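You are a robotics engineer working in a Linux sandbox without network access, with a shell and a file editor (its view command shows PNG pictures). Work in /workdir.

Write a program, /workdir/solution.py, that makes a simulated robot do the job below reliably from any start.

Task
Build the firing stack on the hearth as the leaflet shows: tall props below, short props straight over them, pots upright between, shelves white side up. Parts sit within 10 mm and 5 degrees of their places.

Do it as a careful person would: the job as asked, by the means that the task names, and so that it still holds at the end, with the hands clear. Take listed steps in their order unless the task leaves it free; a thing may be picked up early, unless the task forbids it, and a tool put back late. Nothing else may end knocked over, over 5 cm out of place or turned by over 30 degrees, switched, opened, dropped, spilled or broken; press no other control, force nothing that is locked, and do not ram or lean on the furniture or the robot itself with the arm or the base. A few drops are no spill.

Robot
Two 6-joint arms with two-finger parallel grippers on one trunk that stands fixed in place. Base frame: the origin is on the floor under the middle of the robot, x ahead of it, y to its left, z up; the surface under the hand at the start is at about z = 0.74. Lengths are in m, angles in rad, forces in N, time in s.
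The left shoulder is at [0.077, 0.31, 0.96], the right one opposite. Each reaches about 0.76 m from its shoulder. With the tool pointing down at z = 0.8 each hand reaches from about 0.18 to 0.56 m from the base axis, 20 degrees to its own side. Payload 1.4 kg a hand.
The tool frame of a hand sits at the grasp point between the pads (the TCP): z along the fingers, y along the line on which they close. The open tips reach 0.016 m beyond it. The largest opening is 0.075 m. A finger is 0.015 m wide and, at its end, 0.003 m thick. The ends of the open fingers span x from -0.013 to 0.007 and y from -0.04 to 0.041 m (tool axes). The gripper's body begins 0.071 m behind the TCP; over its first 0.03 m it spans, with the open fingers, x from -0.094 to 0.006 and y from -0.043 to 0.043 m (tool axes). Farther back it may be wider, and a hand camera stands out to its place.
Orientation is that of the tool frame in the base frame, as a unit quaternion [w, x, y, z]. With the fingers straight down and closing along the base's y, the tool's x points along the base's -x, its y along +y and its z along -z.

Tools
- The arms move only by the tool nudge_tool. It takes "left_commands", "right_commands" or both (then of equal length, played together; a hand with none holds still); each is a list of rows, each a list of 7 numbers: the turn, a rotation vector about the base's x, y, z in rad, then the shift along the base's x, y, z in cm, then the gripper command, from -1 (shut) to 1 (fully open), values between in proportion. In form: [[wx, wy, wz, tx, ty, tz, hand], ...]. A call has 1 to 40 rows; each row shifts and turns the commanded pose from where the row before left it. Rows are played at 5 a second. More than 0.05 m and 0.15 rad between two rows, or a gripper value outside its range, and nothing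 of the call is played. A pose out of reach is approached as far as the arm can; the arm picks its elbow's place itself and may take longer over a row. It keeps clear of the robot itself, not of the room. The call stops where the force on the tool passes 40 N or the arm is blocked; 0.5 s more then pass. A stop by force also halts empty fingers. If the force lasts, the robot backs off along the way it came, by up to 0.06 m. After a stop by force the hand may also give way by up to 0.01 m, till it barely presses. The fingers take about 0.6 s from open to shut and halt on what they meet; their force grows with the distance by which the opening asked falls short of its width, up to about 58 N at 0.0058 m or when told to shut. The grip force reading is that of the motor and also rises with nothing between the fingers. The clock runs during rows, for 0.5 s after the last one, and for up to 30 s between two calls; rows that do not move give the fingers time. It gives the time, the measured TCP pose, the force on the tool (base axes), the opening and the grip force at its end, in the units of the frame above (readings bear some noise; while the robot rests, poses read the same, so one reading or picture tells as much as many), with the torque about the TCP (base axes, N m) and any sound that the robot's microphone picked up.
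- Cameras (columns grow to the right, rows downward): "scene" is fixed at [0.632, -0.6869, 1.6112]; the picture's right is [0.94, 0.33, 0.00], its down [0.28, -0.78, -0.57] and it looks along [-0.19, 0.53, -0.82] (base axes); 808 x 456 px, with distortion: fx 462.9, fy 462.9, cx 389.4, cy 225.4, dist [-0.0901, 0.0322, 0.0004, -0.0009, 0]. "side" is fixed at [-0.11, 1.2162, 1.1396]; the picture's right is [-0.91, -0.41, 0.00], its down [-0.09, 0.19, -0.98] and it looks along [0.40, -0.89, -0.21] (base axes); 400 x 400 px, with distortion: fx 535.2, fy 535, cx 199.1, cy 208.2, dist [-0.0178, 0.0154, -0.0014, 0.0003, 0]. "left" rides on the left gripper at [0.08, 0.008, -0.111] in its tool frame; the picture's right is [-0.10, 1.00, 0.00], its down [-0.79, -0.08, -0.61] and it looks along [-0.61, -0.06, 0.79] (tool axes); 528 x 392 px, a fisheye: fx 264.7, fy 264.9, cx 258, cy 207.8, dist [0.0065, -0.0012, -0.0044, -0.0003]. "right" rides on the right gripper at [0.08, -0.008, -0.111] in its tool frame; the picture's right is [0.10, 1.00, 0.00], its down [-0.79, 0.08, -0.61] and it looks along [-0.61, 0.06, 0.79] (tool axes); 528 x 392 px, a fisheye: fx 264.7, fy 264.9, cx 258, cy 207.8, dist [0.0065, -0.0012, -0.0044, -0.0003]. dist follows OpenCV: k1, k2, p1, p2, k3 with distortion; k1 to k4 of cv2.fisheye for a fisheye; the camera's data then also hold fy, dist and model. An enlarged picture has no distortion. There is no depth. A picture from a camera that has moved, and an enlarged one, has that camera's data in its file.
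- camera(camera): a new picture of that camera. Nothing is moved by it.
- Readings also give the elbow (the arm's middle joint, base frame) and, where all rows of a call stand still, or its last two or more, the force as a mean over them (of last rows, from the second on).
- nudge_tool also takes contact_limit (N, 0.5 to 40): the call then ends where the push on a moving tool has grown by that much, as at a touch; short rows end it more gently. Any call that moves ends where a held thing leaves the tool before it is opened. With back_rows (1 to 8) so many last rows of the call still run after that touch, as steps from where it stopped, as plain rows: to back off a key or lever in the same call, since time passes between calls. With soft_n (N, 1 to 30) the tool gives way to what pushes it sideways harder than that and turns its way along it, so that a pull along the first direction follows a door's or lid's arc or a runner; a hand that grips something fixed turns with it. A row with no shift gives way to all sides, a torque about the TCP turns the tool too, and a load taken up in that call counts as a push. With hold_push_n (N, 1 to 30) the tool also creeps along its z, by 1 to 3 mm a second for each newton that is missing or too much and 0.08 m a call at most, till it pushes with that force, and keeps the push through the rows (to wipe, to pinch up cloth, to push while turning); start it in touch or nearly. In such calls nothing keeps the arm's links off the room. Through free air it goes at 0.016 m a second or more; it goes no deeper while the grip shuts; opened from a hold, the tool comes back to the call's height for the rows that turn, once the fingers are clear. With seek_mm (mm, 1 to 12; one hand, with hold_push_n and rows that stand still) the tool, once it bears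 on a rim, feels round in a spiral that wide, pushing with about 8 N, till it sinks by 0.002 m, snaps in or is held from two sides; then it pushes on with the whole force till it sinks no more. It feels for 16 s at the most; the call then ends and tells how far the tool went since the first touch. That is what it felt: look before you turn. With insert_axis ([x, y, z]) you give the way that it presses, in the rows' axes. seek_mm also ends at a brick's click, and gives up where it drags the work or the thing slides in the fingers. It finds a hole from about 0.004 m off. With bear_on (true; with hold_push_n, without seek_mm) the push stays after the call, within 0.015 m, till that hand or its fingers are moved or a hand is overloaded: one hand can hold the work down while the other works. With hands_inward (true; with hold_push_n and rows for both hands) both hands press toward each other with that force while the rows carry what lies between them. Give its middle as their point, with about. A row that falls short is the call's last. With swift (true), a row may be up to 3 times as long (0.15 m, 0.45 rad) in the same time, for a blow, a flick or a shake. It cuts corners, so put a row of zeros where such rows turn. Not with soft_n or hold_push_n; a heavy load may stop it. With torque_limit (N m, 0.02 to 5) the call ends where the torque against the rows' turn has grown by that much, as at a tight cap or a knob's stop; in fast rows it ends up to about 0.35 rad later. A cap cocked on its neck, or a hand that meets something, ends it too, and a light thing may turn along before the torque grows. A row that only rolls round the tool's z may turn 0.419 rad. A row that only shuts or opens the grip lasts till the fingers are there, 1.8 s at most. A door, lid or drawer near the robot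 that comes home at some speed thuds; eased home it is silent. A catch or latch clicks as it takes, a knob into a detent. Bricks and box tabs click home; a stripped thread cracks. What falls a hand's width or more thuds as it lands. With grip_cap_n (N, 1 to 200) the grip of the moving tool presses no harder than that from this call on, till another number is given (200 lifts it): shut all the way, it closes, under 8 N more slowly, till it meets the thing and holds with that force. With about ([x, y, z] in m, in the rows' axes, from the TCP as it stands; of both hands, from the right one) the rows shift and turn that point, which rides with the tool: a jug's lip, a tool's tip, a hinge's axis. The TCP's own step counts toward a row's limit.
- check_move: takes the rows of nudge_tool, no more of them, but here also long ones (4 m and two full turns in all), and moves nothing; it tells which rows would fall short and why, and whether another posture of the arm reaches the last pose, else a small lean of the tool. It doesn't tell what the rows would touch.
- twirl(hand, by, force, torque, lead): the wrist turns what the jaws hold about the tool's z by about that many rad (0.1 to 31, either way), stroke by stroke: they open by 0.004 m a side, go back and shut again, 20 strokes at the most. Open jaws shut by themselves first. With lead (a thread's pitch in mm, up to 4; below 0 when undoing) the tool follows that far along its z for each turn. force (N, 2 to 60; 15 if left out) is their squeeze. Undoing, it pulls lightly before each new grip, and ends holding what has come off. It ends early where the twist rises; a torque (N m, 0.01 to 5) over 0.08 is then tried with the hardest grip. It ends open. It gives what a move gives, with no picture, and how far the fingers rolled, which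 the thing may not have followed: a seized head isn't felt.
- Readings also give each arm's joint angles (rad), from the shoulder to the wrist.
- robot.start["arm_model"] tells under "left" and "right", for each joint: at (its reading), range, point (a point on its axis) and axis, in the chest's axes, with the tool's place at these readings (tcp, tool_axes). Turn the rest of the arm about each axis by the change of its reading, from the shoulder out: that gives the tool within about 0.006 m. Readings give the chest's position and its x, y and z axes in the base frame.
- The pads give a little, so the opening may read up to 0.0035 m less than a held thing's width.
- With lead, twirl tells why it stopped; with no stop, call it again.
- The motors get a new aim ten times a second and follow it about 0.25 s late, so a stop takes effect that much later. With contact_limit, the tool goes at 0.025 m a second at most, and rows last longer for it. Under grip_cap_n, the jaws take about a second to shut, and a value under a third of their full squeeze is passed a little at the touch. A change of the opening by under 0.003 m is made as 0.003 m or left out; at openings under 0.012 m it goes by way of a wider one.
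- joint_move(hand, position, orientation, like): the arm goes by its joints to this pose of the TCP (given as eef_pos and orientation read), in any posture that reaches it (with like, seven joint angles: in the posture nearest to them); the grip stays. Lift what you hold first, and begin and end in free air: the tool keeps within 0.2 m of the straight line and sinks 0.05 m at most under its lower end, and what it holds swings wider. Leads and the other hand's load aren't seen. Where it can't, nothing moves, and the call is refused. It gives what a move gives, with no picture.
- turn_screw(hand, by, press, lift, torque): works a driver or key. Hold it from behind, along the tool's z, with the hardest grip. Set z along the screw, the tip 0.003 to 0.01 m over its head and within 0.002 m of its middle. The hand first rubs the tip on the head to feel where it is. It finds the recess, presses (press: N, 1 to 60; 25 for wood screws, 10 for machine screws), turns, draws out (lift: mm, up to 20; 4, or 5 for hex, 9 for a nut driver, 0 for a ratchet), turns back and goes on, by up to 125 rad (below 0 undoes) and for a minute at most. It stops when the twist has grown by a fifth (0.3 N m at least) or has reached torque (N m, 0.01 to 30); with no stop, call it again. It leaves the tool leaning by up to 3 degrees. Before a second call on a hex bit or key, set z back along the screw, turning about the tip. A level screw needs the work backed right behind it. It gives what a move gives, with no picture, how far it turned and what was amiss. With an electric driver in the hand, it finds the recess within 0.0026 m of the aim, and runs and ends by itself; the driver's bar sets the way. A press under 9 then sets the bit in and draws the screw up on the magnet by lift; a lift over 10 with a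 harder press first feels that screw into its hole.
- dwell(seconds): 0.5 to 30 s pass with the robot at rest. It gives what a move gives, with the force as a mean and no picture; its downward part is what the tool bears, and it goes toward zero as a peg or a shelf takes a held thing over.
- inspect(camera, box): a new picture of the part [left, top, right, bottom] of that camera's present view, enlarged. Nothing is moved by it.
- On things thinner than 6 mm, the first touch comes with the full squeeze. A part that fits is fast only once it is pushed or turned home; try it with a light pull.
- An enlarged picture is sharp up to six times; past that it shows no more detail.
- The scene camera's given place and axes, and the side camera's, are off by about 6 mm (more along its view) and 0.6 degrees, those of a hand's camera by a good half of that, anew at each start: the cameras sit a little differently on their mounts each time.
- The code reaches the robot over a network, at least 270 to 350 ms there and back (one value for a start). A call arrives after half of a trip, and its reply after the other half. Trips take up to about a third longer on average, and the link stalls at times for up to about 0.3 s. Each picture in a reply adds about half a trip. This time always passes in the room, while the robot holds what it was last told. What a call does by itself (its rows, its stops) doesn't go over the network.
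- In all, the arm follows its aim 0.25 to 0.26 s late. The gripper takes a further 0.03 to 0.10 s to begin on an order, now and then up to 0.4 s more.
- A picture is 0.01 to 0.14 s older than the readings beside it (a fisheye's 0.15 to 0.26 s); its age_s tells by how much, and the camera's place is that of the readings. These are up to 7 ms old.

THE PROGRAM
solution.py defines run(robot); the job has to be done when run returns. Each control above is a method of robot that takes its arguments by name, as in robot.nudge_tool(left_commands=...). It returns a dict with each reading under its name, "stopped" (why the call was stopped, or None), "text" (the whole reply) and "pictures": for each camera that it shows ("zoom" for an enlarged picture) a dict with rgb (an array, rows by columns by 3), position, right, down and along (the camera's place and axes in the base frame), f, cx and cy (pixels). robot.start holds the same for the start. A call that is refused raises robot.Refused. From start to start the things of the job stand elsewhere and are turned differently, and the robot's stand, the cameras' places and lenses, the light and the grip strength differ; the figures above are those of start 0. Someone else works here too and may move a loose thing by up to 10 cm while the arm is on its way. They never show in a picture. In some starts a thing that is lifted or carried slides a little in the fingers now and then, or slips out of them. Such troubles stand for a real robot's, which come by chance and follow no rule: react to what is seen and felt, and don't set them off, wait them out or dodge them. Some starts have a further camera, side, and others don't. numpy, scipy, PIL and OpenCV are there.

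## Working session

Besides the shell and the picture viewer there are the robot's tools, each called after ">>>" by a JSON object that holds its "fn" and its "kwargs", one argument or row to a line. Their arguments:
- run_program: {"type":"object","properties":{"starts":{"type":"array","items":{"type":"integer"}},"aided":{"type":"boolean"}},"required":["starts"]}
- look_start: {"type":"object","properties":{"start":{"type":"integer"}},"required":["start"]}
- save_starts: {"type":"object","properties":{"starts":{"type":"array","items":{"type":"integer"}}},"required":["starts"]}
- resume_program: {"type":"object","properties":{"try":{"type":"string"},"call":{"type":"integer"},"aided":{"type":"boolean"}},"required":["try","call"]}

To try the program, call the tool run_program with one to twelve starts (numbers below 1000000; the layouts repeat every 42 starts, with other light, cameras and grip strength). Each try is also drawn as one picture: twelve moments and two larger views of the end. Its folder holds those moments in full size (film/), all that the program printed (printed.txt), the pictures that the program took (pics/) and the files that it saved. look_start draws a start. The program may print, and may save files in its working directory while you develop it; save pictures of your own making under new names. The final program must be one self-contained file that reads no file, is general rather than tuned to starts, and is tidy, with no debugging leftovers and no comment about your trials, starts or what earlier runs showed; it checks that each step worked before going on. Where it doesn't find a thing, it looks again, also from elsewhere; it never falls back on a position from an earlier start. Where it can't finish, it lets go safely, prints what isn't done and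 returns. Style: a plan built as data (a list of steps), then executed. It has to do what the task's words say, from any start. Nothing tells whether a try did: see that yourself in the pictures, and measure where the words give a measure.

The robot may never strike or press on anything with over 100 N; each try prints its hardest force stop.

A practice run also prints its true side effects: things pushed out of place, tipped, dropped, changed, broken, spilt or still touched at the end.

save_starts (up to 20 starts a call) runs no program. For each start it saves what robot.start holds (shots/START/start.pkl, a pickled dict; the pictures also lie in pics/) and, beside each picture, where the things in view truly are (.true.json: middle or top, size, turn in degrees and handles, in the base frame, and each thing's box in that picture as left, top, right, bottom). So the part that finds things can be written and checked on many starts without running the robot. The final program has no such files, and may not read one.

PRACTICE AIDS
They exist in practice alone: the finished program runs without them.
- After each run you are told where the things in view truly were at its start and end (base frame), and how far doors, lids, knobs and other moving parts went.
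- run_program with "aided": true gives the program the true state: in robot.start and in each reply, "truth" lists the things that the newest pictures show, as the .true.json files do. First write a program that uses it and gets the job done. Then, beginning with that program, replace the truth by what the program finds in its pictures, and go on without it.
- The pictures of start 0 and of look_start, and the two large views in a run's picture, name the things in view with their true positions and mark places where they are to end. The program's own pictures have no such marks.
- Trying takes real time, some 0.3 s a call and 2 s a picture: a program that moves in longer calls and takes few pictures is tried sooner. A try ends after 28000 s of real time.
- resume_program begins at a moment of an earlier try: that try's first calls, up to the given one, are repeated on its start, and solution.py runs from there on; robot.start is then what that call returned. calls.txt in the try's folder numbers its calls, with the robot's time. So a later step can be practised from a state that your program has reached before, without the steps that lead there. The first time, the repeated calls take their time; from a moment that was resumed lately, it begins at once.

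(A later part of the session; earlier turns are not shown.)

```bash
cd /workdir; wc -l src/*.py; cat dev/build.sh; cat src/a_head.py src/b_shapes.py
```

```text
  106 src/a_head.py
   92 src/b2_parts.py
   92 src/b_shapes.py
  319 src/c_see.py
   74 src/d_arm.py
  205 src/e_motion.py
  256 src/f_map.py
  330 src/g_plan.py
  459 src/h_job.py
 1933 total
#!/bin/bash
# usage: build.sh [extra files...]  -> solution.py
cd /workdir
cat $(python3 -c "
import glob,os
print(' '.join(sorted(glob.glob('src/*.py'),key=lambda f:os.path.basename(f).replace('_',' '))))") "$@" > solution.py
python3 -m py_compile solution.py && wc -l solution.py
"""Build the kiln firing stack on the hearth, as the leaflet shows it.

The program keeps a map of the bench, fitted to the edges in its pictures.  Every picture of a hand
camera also tells where that hand truly is, which corrects the arm's model.  Grasps and paths are
searched against the map, and each part is steered onto its place by sight.
Lengths are in metres, angles in radians, and poses are 4 x 4 matrices in the base frame.
"""
import itertools
from contextlib import suppress
from dataclasses import dataclass
from functools import cached_property, partial
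from typing import Callable

import cv2
import numpy as np
from scipy.spatial import ConvexHull
from scipy.spatial.transform import Rotation

MM = 1e-3
DEG = np.pi / 180
TABLE = 0.74
UP = np.array([0.0, 0.0, 1.0])
HANDS = ("left", "right")


# ---------------------------------------------------------------------------------------- geometry

def norm(v):
    return np.linalg.norm(v, axis=-1)


def unit(v):
    return v / np.maximum(norm(v), 1e-12)[..., None]


def wrap(angle):
    return (angle + np.pi) % (2 * np.pi) - np.pi


def turn(vector):
    return Rotation.from_rotvec(np.reshape(vector, (-1, 3))).as_matrix().reshape(np.shape(vector) + (3,))


def frame(position=(0, 0, 0), rotation=np.eye(3)):
    """One pose or a stack of poses."""
    position, rotation = np.asarray(position, float), np.asarray(rotation, float)
    pose = np.zeros(np.broadcast_shapes(position.shape[:-1], rotation.shape[:-2]) + (4, 4))
    pose[..., :3, :3], pose[..., :3, 3], pose[..., 3, 3] = rotation, position, 1
    return pose


def upright(position, yaw=0.0):
    return frame(position, turn(np.multiply.outer(yaw, UP)))


def inverse(pose):
    back = np.swapaxes(pose[..., :3, :3], -1, -2)
    return frame(-(back @ pose[..., :3, 3:])[..., 0], back)


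def carry(pose, points):
    """Points (n x 3) given in a frame, or in each of a stack of frames, as base points."""
    return np.asarray(points) @ np.swapaxes(pose[..., :3, :3], -1, -2) + pose[..., None, :3, 3]


def nudged(pose, step):
    """The pose shifted by step[:3] and turned about its own origin by step[3:], in base axes."""
    step = np.asarray(step, float)
    return frame(pose[..., :3, 3] + step[..., :3], turn(step[..., 3:]) @ pose[..., :3, :3])


def difference(pose, origin):
    """The step that takes origin to pose."""
    spin = Rotation.from_matrix(pose[..., :3, :3] @ np.swapaxes(origin[..., :3, :3], -1, -2))
    return np.concatenate([pose[..., :3, 3] - origin[..., :3, 3], spin.as_rotvec()], -1)


def shifted(pose, shift):
    return frame(pose[..., :3, 3] + shift, pose[..., :3, :3])


def level_with(pose, other):
    return shifted(pose, (other[2, 3] - pose[2, 3]) * UP)


def yaw_of(pose):
    return np.arctan2(pose[..., 1, 0], pose[..., 0, 0])


def tilt_of(pose):
    return np.arccos(np.clip(pose[..., 2, 2], -1, 1))


def polar(radius, angle, height=0.0):
    return np.array([radius * np.cos(angle), radius * np.sin(angle), height])


def spread(*sigmas):
    return np.diag(np.square(sigmas))


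def pivoted(cov, pivot, position):
    """A covariance of shifts and turns in the pivot's frame, restated in base axes for a body at position."""
    axes = pivot[:3, :3]
    change = np.block([[axes, np.cross(axes.T, position - pivot[:3, 3]).T], [np.zeros((3, 3)), axes]])
    return change @ cov @ change.T


# ------------------------------------------------------------------------------------------ shapes

COLOURS = {
    "table": (125, 125, 121), "hand": (42, 38, 35), "paper": (205, 198, 182),
    "prop": (185, 140, 82), "prop top": (230, 192, 145), "prop bore": (120, 80, 42),
    "beaker": (102, 124, 142), "beaker rim": (172, 198, 218), "beaker inside": (78, 98, 116),
    "bowl": (142, 102, 90), "bowl rim": (218, 168, 153), "bowl inside": (168, 122, 110),
    "vase": (116, 136, 100), "vase rim": (145, 165, 125), "vase inside": (50, 60, 36),
    "shelf": (230, 223, 212), "shelf edge": (145, 104, 54),
    "hearth": (230, 211, 178), "hearth edge": (152, 136, 106), "band": (74, 69, 60),
    "ring": (185, 140, 82), "ring top": (220, 172, 115), "spot": (231, 225, 218),
    "pat": (118, 66, 38), "pat top": (172, 104, 68),
    "yellow cone": (160, 142, 66), "white cone": (172, 166, 154), "pink cone": (172, 128, 132),
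}
COLOUR_INDEX = {name: i for i, name in enumerate(COLOURS)}
LOG_COLOURS = np.log(np.array(list(COLOURS.values()), float))


class Lathe:
    """A solid of revolution.  The profile lists (radius, height, colour up to the next point) in mm."""

    def __init__(self, profile, at=(0, 0, 0)):
        self.at = np.array(at, float)
        self.r, self.z = np.array([p[:2] for p in profile], float).T * MM
        self.colours = np.array([COLOUR_INDEX[p[2]] for p in profile[:-1]])
        self.corners = self.at + [polar(r, a * DEG, z) for r, z in zip(self.r, self.z) for a in range(0, 360, 15)]

    def hit(self, origin, rays):
        """Distance and colour of the first surface along each ray."""
        o = origin - self.at
        r0, z0, rise, run = self.r[:-1], self.z[:-1], np.diff(self.z), np.diff(self.r)
        dx, dy, dz = rays.T[:, :, None]
        flat = rise == 0
        slope = run / np.where(flat, 1, rise)
        a, b = r0 + slope * (o[2] - z0), slope * dz
        qa, qb, qc = dx * dx + dy * dy - b * b, o[0] * dx + o[1] * dy - a * b, o[:2] @ o[:2] - a * a
        with np.errstate(invalid="ignore", divide="ignore"):
            root = np.sqrt(qb * qb - qa * qc)
            t = np.where(flat, (z0 - o[2]) / dz, np.stack([-qb - root, -qb + root]) / qa)
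            part = np.where(flat, (np.hypot(o[0] + t * dx, o[1] + t * dy) - r0) / run, (o[2] + t * dz - z0) / rise)
            t = np.where((t > 0) & (part >= 0) & (part <= 1), t, np.inf).min(0)
        return t.min(1), self.colours[t.argmin(1)]

    def edges(self, eye, spacing):
        """Points and tangents of the circles and of the outline as seen from the eye."""
        eye = eye - self.at
        points, tangents = [], []
        for r, z in zip(self.r, self.z):
            if r > 0:
                a = np.linspace(0, 2 * np.pi, int(np.clip(2 * np.pi * r / spacing, 12, 160)), endpoint=False)
                points.append(np.c_[r * np.cos(a), r * np.sin(a), 0 * a + z])
                tangents.append(np.c_[-np.sin(a), np.cos(a), 0 * a])
        for r, z, run, rise in zip(self.r, self.z, np.diff(self.r), np.diff(self.z)):
            cosine = (r + run / rise * (eye[2] - z)) / (norm(eye[:2]) + 1e-9) if rise > 0 else 1
            if abs(cosine) < 1:
                count = int(np.clip(rise / spacing, 1, 30))
                part = (np.arange(count) + 0.5) / count
                for a in np.arctan2(eye[1], eye[0]) + np.array([-1, 1]) * np.arccos(cosine):
                    line = np.array([run * np.cos(a), run * np.sin(a), rise])
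                    points.append([r * np.cos(a), r * np.sin(a), z] + np.outer(part, line))
                    tangents.append(np.tile(unit(line), (count, 1)))
        return np.vstack(points) + self.at, np.vstack(tangents)


class Block:
    """A convex solid, given by its corners in mm."""

    def __init__(self, corners, colour, top=None):
        self.corners = np.array(corners, float) * MM
        hull = ConvexHull(self.corners)
        self.normals, self.offsets = hull.equations[:, :3], hull.equations[:, 3]
        self.colours = np.where(self.normals[:, 2] > 0.9, COLOUR_INDEX[top or colour], COLOUR_INDEX[colour])
        self.lines = [self.corners[np.delete(hull.simplices[i], k)]
                      for i, others in enumerate(hull.neighbors) for k, j in enumerate(others)
                      if i < j and self.normals[i] @ self.normals[j] < 0.9999]

    def hit(self, origin, rays):
        rate = rays @ self.normals.T
        t = -(self.normals @ origin + self.offsets) / np.where(rate == 0, 1e-12, rate)
        entries = np.where(rate < 0, t, -np.inf)
        enter, leave = entries.max(1), np.where(rate >= 0, t, np.inf).min(1)
        return np.where((enter < leave) & (enter > 0), enter, np.inf), self.colours[entries.argmax(1)]

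    def edges(self, eye, spacing):
        points, tangents = [], []
        for a, b in self.lines:
            count = int(np.clip(norm(b - a) / spacing, 1, 30))
            points.append(a + np.outer((np.arange(count) + 0.5) / count, b - a))
            tangents.append(np.tile(unit(b - a), (count, 1)))
        return np.vstack(points), np.vstack(tangents)
```

```bash
cd /workdir; cat src/d_arm.py src/e_motion.py
```

```text
# -------------------------------------------------------------------------------------- kinematics
# Joints are kept in one form for both arms: heading, shoulder, elbow, wrist pitch, wrist yaw, roll.

UPPER_ARM, FOREARM, FOREARM_BEND, WRIST, SHOULDER_OFFSET = 0.264, 0.2523, 0.2402, 0.074, 0.02
TOOL_OFFSET = np.array([0.044, 0.0, 0.1663])
TOOL_DOWN = np.diag([-1.0, 1.0, -1.0])
JOINT_LOW = np.array([-2.0, -1.536, 0.5, -1.536, -1.536, -2.059])
JOINT_HIGH = np.array([2.0, 2.059, 3.054, 1.536, 1.536, 2.059])


def side_of(hand):
    return 1 if hand == "left" else -1


def shoulder_of(hand):
    return np.array([0.06, 0.3 * side_of(hand), 0.96])


def joints_from(reading, hand):
    q, side = reading[hand + "_joint angles"], side_of(hand)
    return np.array([-side * q[0], q[1], q[3], q[4], side * (q[5] - np.pi / 2), side * q[6]])


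def tool_axes(yaw, pitch, roll=0.0):
    """The tool pointing down, then leant forward by pitch and headed to yaw; the camera trails it."""
    angles = np.stack(np.broadcast_arrays(yaw, -np.asarray(pitch), roll), -1)
    return Rotation.from_euler("ZYX", angles.reshape(-1, 3)).as_matrix().reshape(angles.shape + (3,)) @ TOOL_DOWN


def forward(hand, joints):
    """The tool's pose, and the places of shoulder, elbow, wrist pitch joint and wrist centre."""
    heading, shoulder, elbow, pitch, yaw, roll = np.moveaxis(np.asarray(joints), -1, 0)
    out = np.stack([np.cos(heading), np.sin(heading), 0 * heading], -1)
    places = [shoulder_of(hand) + SHOULDER_OFFSET * out]
    for length, angle in ((UPPER_ARM, shoulder), (FOREARM, shoulder + elbow - FOREARM_BEND),
                          (WRIST, shoulder + elbow + pitch)):
        places.append(places[-1] + length * (np.sin(angle)[..., None] * out + np.cos(angle)[..., None] * UP))
    axes = tool_axes(heading, np.pi - shoulder - elbow - pitch, yaw) @ upright(0 * out, -roll)[..., :3, :3]
    return frame(places[-1] + axes @ TOOL_OFFSET, axes), np.stack(places, -2)


def solve(hand, pose):
    """Joints for a tool pose.  Where it is out of reach they lie beyond their limits."""
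    axes = pose[..., :3, :3]
    centre = pose[..., :3, 3] - axes @ TOOL_OFFSET - shoulder_of(hand)
    heading = np.arctan2(centre[..., 1], centre[..., 0])
    local = upright(0 * centre, -heading)[..., :3, :3] @ axes
    lean = np.arctan2(local[..., 0, 2], local[..., 2, 2]) % (2 * np.pi)
    yaw = np.arcsin(np.clip(local[..., 1, 2], -1, 1))
    roll = np.arctan2(-local[..., 1, 0], local[..., 1, 1])
    out = norm(centre[..., :2]) - SHOULDER_OFFSET - WRIST * np.sin(lean)
    up = centre[..., 2] - WRIST * np.cos(lean)
    cosine = (out ** 2 + up ** 2 - UPPER_ARM ** 2 - FOREARM ** 2) / (2 * UPPER_ARM * FOREARM)
    bend = np.arccos(np.clip(cosine, -1, 1))
    shoulder = np.arctan2(out, up) - np.arctan2(FOREARM * np.sin(bend), UPPER_ARM + FOREARM * np.cos(bend))
    elbow = bend + FOREARM_BEND
    return np.stack([heading, shoulder, elbow, lean - shoulder - elbow, yaw, roll], -1)


def room(joints):
    """How far the joints are from their nearest limit; the elbow's counts less, as it fades near full stretch."""
    return np.minimum((joints - JOINT_LOW) * [1, 1, 0.5, 1, 1, 1], JOINT_HIGH - joints).min(-1)


def levers(joints):
    """The lever (m) by which the hand's weight pulls on each joint."""
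    _, shoulder, elbow, pitch, yaw, _ = np.moveaxis(joints, -1, 0)
    lean, hand = shoulder + elbow + pitch, 0.07
    on_pitch = (WRIST + hand * np.cos(yaw)) * np.sin(lean)
    on_elbow = on_pitch + FOREARM * np.sin(shoulder + elbow - FOREARM_BEND)
    on_shoulder = on_elbow + UPPER_ARM * np.sin(shoulder)
    return np.stack([0 * yaw, on_shoulder, on_elbow, on_pitch, hand * np.cos(lean) * np.sin(yaw), 0 * yaw], -1)


# ------------------------------------------------------------------------------------------ moving

class Trouble(Exception):
    """Something did not work this time; the step may be tried again."""


class Hopeless(Exception):
    """The job cannot be finished."""


# What the readings leave out: joint offsets, give (rad per m of lever), the arm's stand, its camera's seat.
ERROR_MEAN = np.r_[np.zeros(6), (0, 0.03, 0, 0.06, 0.14, 0), np.zeros(12)]
ERROR_SPREAD = np.r_[np.array([0.7, 0.7, 0.7, 3.5, 2.5, 3.5]) * DEG, (0, 0.01, 0.02, 0.03, 0.06, 0),
                     (0.02, 0.02, 0.015), np.array([0.5, 0.8, 2.0]) * DEG, (0.003, 0.004, 0.006), [0.4 * DEG] * 3]
ERROR_DRIFT = np.r_[(0.002, 0.001, 0.001, 0.002, 0.002, 0.003), np.zeros(18)]
CAMERA_NOISE = spread(*[0.3 * MM] * 3, *[0.05 * DEG] * 3)
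SOFTNESS = np.array([0, 0.0094, 0.018, 0.085, 0.079, 0.109])    # of the joints, in rad per N m
SHELF_WEIGHT, PART_WEIGHT = 3.4, 0.55


class Arm:
    """One arm: where its fingers truly are, as learnt from its camera, and the calls that move them."""

    def __init__(self, robot, hand):
        self.robot, self.hand = robot, hand
        self.read(robot.start)
        self.aim, self.opening = self.joints, FULL_OPENING
        self.held = self.in_hand = self.lost = None
        self.bumps = []                 # tool poses that something has kept this arm from reaching
        read_pose = forward(hand, self.joints)[0]
        self.bracket = self.mount = inverse(read_pose) @ View(robot.start["pictures"][hand]).given
        self.errors, self.doubt, self.mounts = ERROR_MEAN, spread(*ERROR_SPREAD), []
        self.learn(read_pose, spread(*[8 * MM] * 3, 1, 1, 1), inverse(self.bracket))

    def read(self, reply):
        self.joints, self.width = joints_from(reply, self.hand), reply[self.hand + "_width"]
        return reply

    # ---- the model

    def camera_at(self, joints, errors):
        offsets, give, stand, seat = np.split(errors, 4, -1)
        flange = forward(self.hand, joints + offsets + give * levers(joints))[0]
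        return nudged(np.eye(4), stand) @ flange @ self.bracket @ nudged(np.eye(4), seat)

    def tool_at(self, joints):
        return self.camera_at(joints, self.errors) @ inverse(self.mount)

    @property
    def tool(self):
        return self.tool_at(self.joints)

    @property
    def lag(self):
        """How far the tool is from where its motors aim; it grows when the tool presses on something."""
        return norm(difference(self.tool_at(self.aim + self.sag(self.joints)), self.tool)[:3])

    def joints_for(self, pose):
        """The joint readings at which the tool is truly at this pose."""
        offsets, give, stand, seat = np.split(self.errors, 4)
        back = self.mount @ inverse(self.bracket @ nudged(np.eye(4), seat))
        bent = solve(self.hand, inverse(nudged(np.eye(4), stand)) @ pose @ back)
        return bent - offsets - give * levers(bent - offsets - give * levers(bent - offsets))

    def sag(self, joints):
        """How far the joints fall short of their aim under the weight of the held part."""
        if not self.held:
            return 0 * joints
        tools = forward(self.hand, joints[..., None, :] + 1e-6 * np.eye(7, 6, -1))[0]
        heights = carry(tools @ self.in_hand, [self.held.shape.height / 2 * UP])[..., 0, 2]
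        weight = SHELF_WEIGHT if self.held.kind == "shelf" else PART_WEIGHT
        return weight * SOFTNESS * (heights[..., :1] - heights[..., 1:]) / 1e-6

    def linear(self, errors, ahead=np.eye(4)):
        """The camera's pose under these errors, and how it changes with each of them."""
        poses = self.camera_at(self.joints, errors + 1e-6 * np.eye(25, 24, -1)) @ ahead
        return poses[0], difference(poses[1:], poses[0]).T / 1e-6

    def learn(self, pose, cov, ahead=np.eye(4)):
        """Kalman update of the errors from a measured pose of the camera, or of a frame ahead of it."""
        errors = self.errors
        for _ in range(3):
            expected, slope = self.linear(errors, ahead)
            gain = self.doubt @ slope.T @ np.linalg.inv(slope @ self.doubt @ slope.T + cov + CAMERA_NOISE)
            errors = self.errors + gain @ (difference(pose, expected) + slope @ (errors - self.errors))
        self.errors, self.doubt = errors, self.doubt - gain @ slope @ self.doubt

    # ---- the camera

    def view(self):
        """A new picture, with the camera where the arm's model expects it."""
        view = View(self.robot.camera(camera=self.hand)["pictures"][self.hand])
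        self.doubt = self.doubt + spread(*ERROR_DRIFT)
        view.pose, slope = self.linear(self.errors)
        view.cov = 4 * (slope @ self.doubt @ slope.T + CAMERA_NOISE)
        view.riders = [Thing("hand", self.tool, shape=hand_shape(self.width))]
        if self.held:
            self.held.pose, self.held.cov = self.tool @ self.in_hand, FIXED
            view.riders.append(self.held)
        return view

    def enlarge(self, view, thing):
        """An enlarged picture of a thing in the view that was just taken."""
        pixels = np.clip(view.project(thing.corners), 0, view.size)
        middle, half = (pixels.min(0) + pixels.max(0)) / 2, np.clip(np.ptp(pixels, axis=0).max() / 2 + 30, 85, 170)
        middle = np.clip(middle, half, view.size - 1 - half)
        reply = self.robot.inspect(camera=self.hand, box=[int(edge) for edge in (*middle - half, *middle + half)])
        close = View(reply["pictures"]["zoom"])
        close.pose, close.riders = view.pose @ inverse(view.given) @ close.given, view.riders
        return close

    def measure_fingers(self, view):
        """Find the open fingers in a picture, which tells how the camera sits on this hand."""
        hand = view.riders[0]
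        fingers = Thing("hand", view.pose @ inverse(self.mount), spread(*[5 * MM] * 3, *[0.3 * DEG] * 3),
                        hand_shape(self.width, whole=False))
        cov, view.cov, view.riders = view.cov, FIXED, [fingers]
        if borne_out(fit([view], [], [fingers], [10, 8, 5, 3, 2])[0], [fingers], 0.3, 40):
            self.mounts.append(difference(inverse(fingers.pose) @ view.pose, self.bracket))
            self.mount = nudged(self.bracket, np.median(self.mounts, 0))
        hand.pose, view.cov, view.riders = view.pose @ inverse(self.mount), cov, [hand]

    # ---- the moves

    def play(self, steps, **options):
        """Play steps of the tool, then rest a moment."""
        grip = -1.0 if self.held else 2 * self.opening / FULL_OPENING - 1
        rows = np.array([[*step[3:], *step[:3] * 100, grip] for step in np.vstack([steps, np.zeros(6)])]).tolist()
        for first in range(0, len(rows), 40):
            try:
                reply = self.robot.nudge_tool(**{self.hand + "_commands": rows[first:first + 40]}, **options)
                stopped = self.read(reply)["stopped"]
            except self.robot.Refused as refusal:
                stopped = str(refusal)
            if stopped:
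                self.aim = self.joints
            if self.held and (self.width < 12 * MM or "left the tool" in (stopped or "")):
                self.held.pose, self.lost, self.held = self.tool @ self.in_hand, self.held, None
                raise Trouble(f"the {self.lost.kind} is not in the {self.hand} hand")
            if stopped:
                raise Trouble(f"the {self.hand} arm was stopped: {stopped}")

    def lead(self, legs, stride):
        """Lead the motors' aim along legs, each a run of joint angles, easing in and out of each."""
        stride, spin = (min(stride, 0.03), 0.11) if self.held else (stride, 0.14)
        marks = [self.aim[None]]
        for leg in legs:
            leg = np.vstack([marks[-1][-1], leg])
            poses = forward(self.hand, leg)[0]
            steps = difference(poses[1:], poses[:-1])
            effort = np.r_[0, np.cumsum(np.maximum(norm(steps[:, :3]) / stride, norm(steps[:, 3:]) / spin))]
            time = np.linspace(0, 1, int(1.6 * effort[-1]) + 2)[1:]
            eased = effort[-1] * time ** 2 * (3 - 2 * time)
            marks.append(np.column_stack([np.interp(eased, effort, angles) for angles in leg.T]))
        poses = forward(self.hand, np.vstack(marks))[0]
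        self.aim = marks[-1][-1]
        self.play(difference(poses[1:], poses[:-1]))

    def follow(self, legs):
        """Go through free air along legs, each a run of joint readings."""
        self.lead([leg - self.sag(leg) for leg in legs], 0.045)
        if norm(difference(self.tool_at(legs[-1][-1]), self.tool)[:3]) > 0.025:
            self.relax()
            raise Trouble(f"the {self.hand} arm was held up on its way")
        self.aim = self.joints - self.sag(self.joints)

    def glide(self, goal, stride=0.02):
        """Move the tool a short way, straight to a pose."""
        way = np.linspace(0, 1, 9)[1:, None] * difference(goal, self.tool)
        joints = self.joints_for(nudged(self.tool, way))
        if room(joints[-1]) < -0.02:
            raise Trouble(f"the {self.hand} arm does not reach there")
        self.lead([joints + self.aim - self.joints], stride)

    def settle(self, goal, across, along):
        """Work off what the joints' friction leaves, till the tool is that near to the goal, across and in height."""
        for _ in range(6):
            miss = difference(goal, self.tool)
            there = norm(miss[:2]) < across and abs(miss[2]) < along and norm(miss[3:]) < 1.2 * DEG
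            if there or self.lag > 18 * MM:
                break
            self.glide(nudged(self.tool, 0.8 * miss))

    def lower(self, goal):
        """Go down to the goal in short steps, or till something holds the tool up."""
        stalled, left = 0.0, self.tool[2, 3] - goal[2, 3]
        while left > 1.7 * MM and stalled < (4 * MM if left < 3 * MM else 12 * MM):
            step = np.clip(left / 2, 2 * MM, 4 * MM if stalled else 12 * MM)
            self.glide(shifted(goal, (left - step) * UP), 0.005)
            before, left = left, self.tool[2, 3] - goal[2, 3]
            stalled = 0.0 if before - left > 0.6 * step else stalled + step - (before - left)

    def relax(self):
        """Aim at where the arm is, so that it neither presses on anything nor holds it up."""
        self.lead([self.joints[None]], 0.01)

    def open(self, opening):
        self.opening, self.held = min(opening, FULL_OPENING), None
        self.play(np.zeros((1, 6)))

    def shut(self, part, force):
        self.held = part
        self.play(np.zeros((3, 6)), grip_cap_n=force)
```

```bash
cd /workdir; cat src/f_map.py
```

```text
# ----------------------------------------------------------------------------------------- the map

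BENCH_FRONT, BENCH_BACK, BENCH_SIDE = -0.20, 0.32, 0.68     # where parts may be, from the hearth's middle
BATTEN = 14 * MM                                            # a loose shelf lies on a batten this high
STOCK = {"shelf": 2, "tall prop": 3, "short prop": 3, "beaker": 3, "bowl": 3, "vase": 1, "cone pack": 1}
POTS = {"beaker": 87.4, "bowl": 86, "vase": 89.3}           # and the tilt (degrees) at which each lies on its side
STANDING, FALLEN, LEANING = 1, 2, 3                         # how many kinds of stance a search takes in
# The shares of edges and of colour that a fallen part has to show; a batten looks much like a lying prop.
PROOF_OF_FALL = {"tall prop": (0.67, 0.75), "short prop": (0.67, 0.75), "shelf": (0.55, 0)}


def lattice(xs, ys, step):
    x, y = np.meshgrid(np.arange(xs[0], xs[1] + 1e-9, step), np.arange(ys[0], ys[1] + 1e-9, step))
    return np.c_[x.ravel(), y.ravel(), 0 * x.ravel()]


def laid(kind, tilts, yaw_step):
    """Poses of a part that touches the bench at these tilts (degrees), with its middle over the origin."""
    rolls = [0] if is_round(kind) else [0, 90, 180, 270]
    angles = [(yaw, tilt, roll) for tilt in tilts for roll in rolls
              for yaw in range(0, 360, yaw_step if tilt % 180 else 360)]
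    rotations = Rotation.from_euler("ZYZ", angles, degrees=True).as_matrix()
    feet = -rotations[:, :, 2] * SHAPES[kind].height / 2
    feet[:, 2] = TABLE - (rotations[:, 2] @ SHAPES[kind].corners.T).min(1)
    return frame(feet, rotations)


def stances(kind, manner=STANDING):
    """The poses, over the origin, in which a kind may stand on the bench, lie on it, or lean on something."""
    if manner == STANDING:
        yaws = {"cone pack": range(0, 360, 15), "hearth": range(-60, 60, 10), "leaflet": range(-21, 22, 3)}
        return upright([0, 0, TABLE + BATTEN * (kind == "shelf")], np.array(yaws.get(kind, [0])) * DEG)
    if kind in POTS:
        return laid(kind, (POTS[kind], 180) if manner == FALLEN else (20, 45, 68, 115, 150), 20)
    tilts = {"shelf": ([0], [7, 15, 25, 40]), "cone pack": ([90], [35])}.get(kind, ([90], [15, 35, 55, 73]))
    return laid(kind, tilts[manner == LEANING], 20)


def end_for_end(part):
    return part.pose @ frame(part.shape.height * UP, TOOL_DOWN)


def scan(view, kind, stance, spots, step):
    """How well the picture shows that kind, in that stance, at each of the spots."""
    scores = np.zeros(len(spots))
    tiles = np.unique(np.floor(spots[:, :2] / 0.1), axis=0, return_inverse=True)[1].ravel()
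    for tile in range(tiles.max(initial=-1) + 1):
        inside = np.flatnonzero(tiles == tile)
        middle = spots[inside].mean(0)
        probe = Thing(kind, shifted(stance, middle))
        outline = Outline(view, [probe], [probe], spacing=np.clip(250 * probe.shape.bound, 7, 14))
        if len(outline.points) >= 10:
            pixels = view.project(outline.points + (spots[inside] - middle)[:, None])
            width = 0.55 * step * view.focal[0] / norm(probe.middle - view.pose[:3, 3])
            scores[inside] = outline.match(view, pixels, width)
    return scores


def sightings(view, kind, poses, spots, step, count):
    """The best few separate guesses at where a thing of that kind is, over the given poses and spots."""
    scores = np.array([scan(view, kind, pose, spots, step) for pose in poses])
    guesses = []
    while len(guesses) < count and scores.max(initial=0) > 0.2:
        stance, spot = np.unravel_index(scores.argmax(), scores.shape)
        guesses.append(Thing(kind, shifted(poses[stance], spots[spot])))
        guesses[-1].cov = guesses[-1].leeway(1.5 * step, 0.15)
        alike = poses[:, :3, 2] @ poses[stance, :3, 2] > 0.85
        scores[np.ix_(alike, norm(spots - spots[spot]) < SHAPES[kind].radius)] = 0
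    return guesses


class Bench:
    """The map of the hearth, the leaflet and the parts, kept up to date from pictures."""

    def __init__(self):
        self.things, self.hearth = [], None
        self.missed = []                # parts that are no longer where they were last known
        self.battens = []               # where the loose shelves lay

    @property
    def parts(self):
        return [thing for thing in self.things if thing.kind in STOCK]

    def of_kind(self, kind):
        return [thing for thing in self.things if thing.kind == kind]

    def lacking(self):
        return [kind for kind, count in STOCK.items() if len(self.of_kind(kind)) < count]

    def forget(self, part):
        if part in self.things:
            self.things.remove(part)
            self.missed.append(part)

    def covered(self, thing):
        return any(shelf.kind == "shelf" and shelf.stands and shelf.position[2] > thing.middle[2]
                   and norm(shelf.position[:2] - thing.middle[:2]) < shelf.shape.radius
                   for shelf in self.things + self.missed)

    def floor_at(self, spots):
        """The height of the topmost level surface at each spot."""
        floor = np.full(len(spots), TABLE)
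        for slab, height in [(self.hearth, HEARTH_HEIGHT)] + [(s, s.shape.height) for s in self.of_kind("shelf")]:
            over = slab.stands & (norm(spots[:, :2] - slab.position[:2]) < slab.shape.radius)
            floor[over] = np.maximum(floor[over], slab.position[2] + height)
        return floor

    def in_sight(self, view):
        return [thing for thing in self.things if thing.kind != "leaflet"
                and norm(thing.middle - view.pose[:3, 3]) < 0.55 and view.shows(view.project([thing.middle]), -60)[0]]

    def register(self, view, arm):
        """Fit the view and the things that it shows to each other, and let the arm learn from it.

        Parts that are plainly not there are forgotten.  Returns the fit's support, which is empty if it failed.
        """
        wanted, prior = self.in_sight(view), view.pose
        before = {thing: thing.pose for thing in wanted + view.riders}
        doubt = np.sqrt(np.diag(view.cov)[3:].max())
        for span in (0, 3 * DEG) if doubt < 1.5 * DEG else (min(2 * doubt, 10 * DEG),):
            if span:
                align(view, self.things, wanted, arm.tool[:3, 3], span, span / 8)
            support, covs = fit([view], self.things, wanted, [9, 6, 3, 2, 2] if span else [6, 3, 2])
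            if borne_out(support, wanted, 0.4, 30):
                arm.learn(view.pose, covs[view])
                break
            view.pose, support = prior, {}
            for thing, pose in before.items():
                thing.pose = pose
        for thing in wanted:
            expected, found = tally(support, [thing])
            if borne_out(support, [thing]) and thing is not self.hearth:
                thing.cov = covs[thing] + thing.leeway(0.3 * MM, 0.3 * DEG)
            else:
                thing.pose = before[thing]
            if found < 0.25 * expected - 7 and thing is not self.hearth and not self.covered(thing):
                self.forget(thing)
        view.cov = FIXED
        return support

    def find_hearth(self, view, arm):
        """Search a view of a still uncorrected camera for the hearth, trying it at several tilts."""
        prior, pivot, tries = view.pose, arm.tool[:3, 3], []
        spots = lattice((0.3, 0.7), (-0.22, 0.22), 0.01)
        for spin in itertools.product((0, -4 * DEG, 4 * DEG), (0, -4 * DEG, 4 * DEG), [0]):
            view.pose = frame(pivot, turn(spin)) @ frame(-pivot) @ prior
            for guess in sightings(view, "hearth", upright([[0, 0, TABLE]]), spots, 0.01, 1):
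                guess.cov = guess.leeway(0.015, 0.15)
                fit([view], [guess], [guess], [10, 7, 4])
                near = guess.position * [1, 1, 0] + lattice((-0.002, 0.002), (-0.002, 0.002), 0.002)
                for hearth in sightings(view, "hearth", stances("hearth"), near, 0.004, 1):
                    hearth.cov = hearth.leeway(0.02, 1 * DEG)
                    support, _ = fit([view], [hearth], [hearth], [6, 4, 2, 2])
                    if borne_out(support, [hearth], 0.6, 120):
                        tries.append((tally(support, [hearth])[1], hearth, view.pose))
        if tries:
            _, self.hearth, view.pose = max(tries, key=lambda entry: entry[0])
            self.hearth.cov = FIXED
            self.things.append(self.hearth)
        return self.hearth

    def find_leaflet(self, view):
        spots = lattice((0.14, 0.32), (-0.2, 0.2), 0.012) + self.hearth.position * [1, 1, 0]
        for guess in sightings(view, "leaflet", stances("leaflet"), spots, 0.012, 1):
            if borne_out(fit([view], self.things + [guess], [guess], [9, 5, 3])[0], [guess], 0.4, 30):
                guess.cov = FIXED
                self.things.append(guess)

    def free_spots(self, view, kind, step, manners, near):
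        """Shifts from the origin on the bench to spots that the view shows and that no known thing takes up."""
        spots = lattice((BENCH_FRONT, BENCH_BACK), (-BENCH_SIDE, BENCH_SIDE), step) + self.hearth.position * [1, 1, 0]
        if near is not None:
            spots = spots[norm(spots[:, :2] - near[:2]) < 0.2]
        if manners > STANDING:
            spots[:, 2] = self.floor_at(spots) - TABLE
        eye, middles = view.pose[:3, 3], spots + (TABLE + SHAPES[kind].height / 2) * UP
        keep = view.shows(view.project(middles), 12) & (norm(middles - eye) < 0.5)
        radius = min(SHAPES[kind].radius, 0.025) if manners > STANDING else SHAPES[kind].radius
        for thing in self.parts + [self.hearth]:
            keep &= ((norm(middles[:, :2] - thing.middle[:2]) > 0.8 * (thing.shape.radius + radius))
                     | (spots[:, 2] + TABLE > thing.middle[2]))
        spots, middles = spots[keep], middles[keep]
        return spots[cast(self.things + view.riders, eye, unit(middles - eye))[0] > norm(middles - eye)]

    def colour_share(self, views, part):
        """The share of the part's coloured faces that have their colour in the views."""
        shown, matching = np.sum([true_colour(view, self.things, part) for view in views], 0)
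        return matching / max(shown, 1)

    def try_out(self, views, guess):
        """Fit a guess to the views.  Returns its merit, or None if they do not bear it out."""
        scene = self.things + [guess]
        fit(views[:1], scene, [guess], [4, 2])
        if not guess.stands:
            guess.cov = guess.leeway(8 * MM, 0.15)
            fit(views, scene, [guess], [7, 5, 3])
            if guess.kind.endswith("prop") and tilt_of(guess.pose) > np.pi / 2:
                guess.pose = end_for_end(guess)
            if tilt_of(guess.pose) < 4 * DEG:
                (x, y, z), floor = guess.position, self.floor_at(guess.position[None])[0]
                guess.pose = upright((x, y, floor if abs(z - floor) < 4 * MM else z), yaw_of(guess.pose))
        guess.cov = guess.leeway(3 * MM, 0.1)
        support, covs = fit(views, scene, [guess], [3, 2, 2])
        guess.cov = covs[guess] + guess.leeway(1 * MM, 1 * DEG)
        edge_share, colour_share = (0.55, 0) if guess.stands else PROOF_OF_FALL.get(guess.kind, (0.55, 0.6))
        if not borne_out(support, [guess], edge_share, 25) or guess.corners[:, 2].min() < TABLE - 5 * MM:
            return None
        if colour_share and self.colour_share(views, guess) < colour_share:
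            return None
        if guess.kind == "shelf" and self.colour_share(views, Thing("shelf", end_for_end(guess))) > 0.8:
            guess.pose = end_for_end(guess)
        return tally(support, [guess]) @ (-2, 3.15 if guess.stands else 3)

    def guesses(self, view, manners, near):
        """Where the lacking parts may be, by this view: as they were last known, shifted, or on any free spot."""
        for part in self.missed:
            yield Thing(part.kind, part.pose, part.leeway(4 * MM, 0.1))
            yield from sightings(view, part.kind, part.pose[None], lattice((-0.1, 0.1), (-0.1, 0.1), 5 * MM), 5 * MM, 2)
        for kind in self.lacking():
            step = {"shelf": 8 * MM, "cone pack": 5 * MM}.get(kind, 4 * MM)
            spots = self.free_spots(view, kind, step, manners, near)
            for manner in range(STANDING, manners + 1):
                count = STOCK[kind] + 2 if manner == STANDING else 10
                yield from sightings(view, kind, stances(kind, manner), spots, step, count)

    def discover(self, views, manners=STANDING, near=None):
        """Add to the map the lacking parts that the first view shows and that all the views bear out."""
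        merits = {guess: self.try_out(views, guess) for guess in self.guesses(views[0], manners, near)}
        added = []
        for guess in sorted((guess for guess in merits if merits[guess] is not None), key=merits.get, reverse=True):
            apart = not any(guess.pierces(part) or part.pierces(guess) for part in self.parts)
            if apart and (manners == STANDING or guess.kind in self.lacking()):
                if borne_out(fit(views, self.things + [guess], [guess], [2])[0], [guess], 0.55, 25):
                    added.append(guess)
                    self.things.append(guess)
        return added

    def adjust(self, views):
        """Fit all the views and parts together, and drop the parts that they do not bear out."""
        parts = self.parts
        for part in parts:
            part.cov = part.leeway(3 * MM, 0.15)
        for view in views:
            view.cov = spread(*[3 * MM] * 3, *[0.5 * DEG] * 3)
        support, covs = fit(views, self.things, parts + [self.hearth], [3, 2, 2])
        for view in views:
            view.cov = FIXED
        for part in parts:
            part.cov = covs[part] + part.leeway(0.7 * MM, 1 * DEG)
        parts.sort(key=lambda part: -tally(support, [part]) @ (-2, 3))
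        for i, part in enumerate(parts):
            surplus = sum(better.kind == part.kind for better in parts[:i]) >= STOCK[part.kind]
            if surplus or not borne_out(support, [part], 0.5, 25):
                self.things.remove(part)
```

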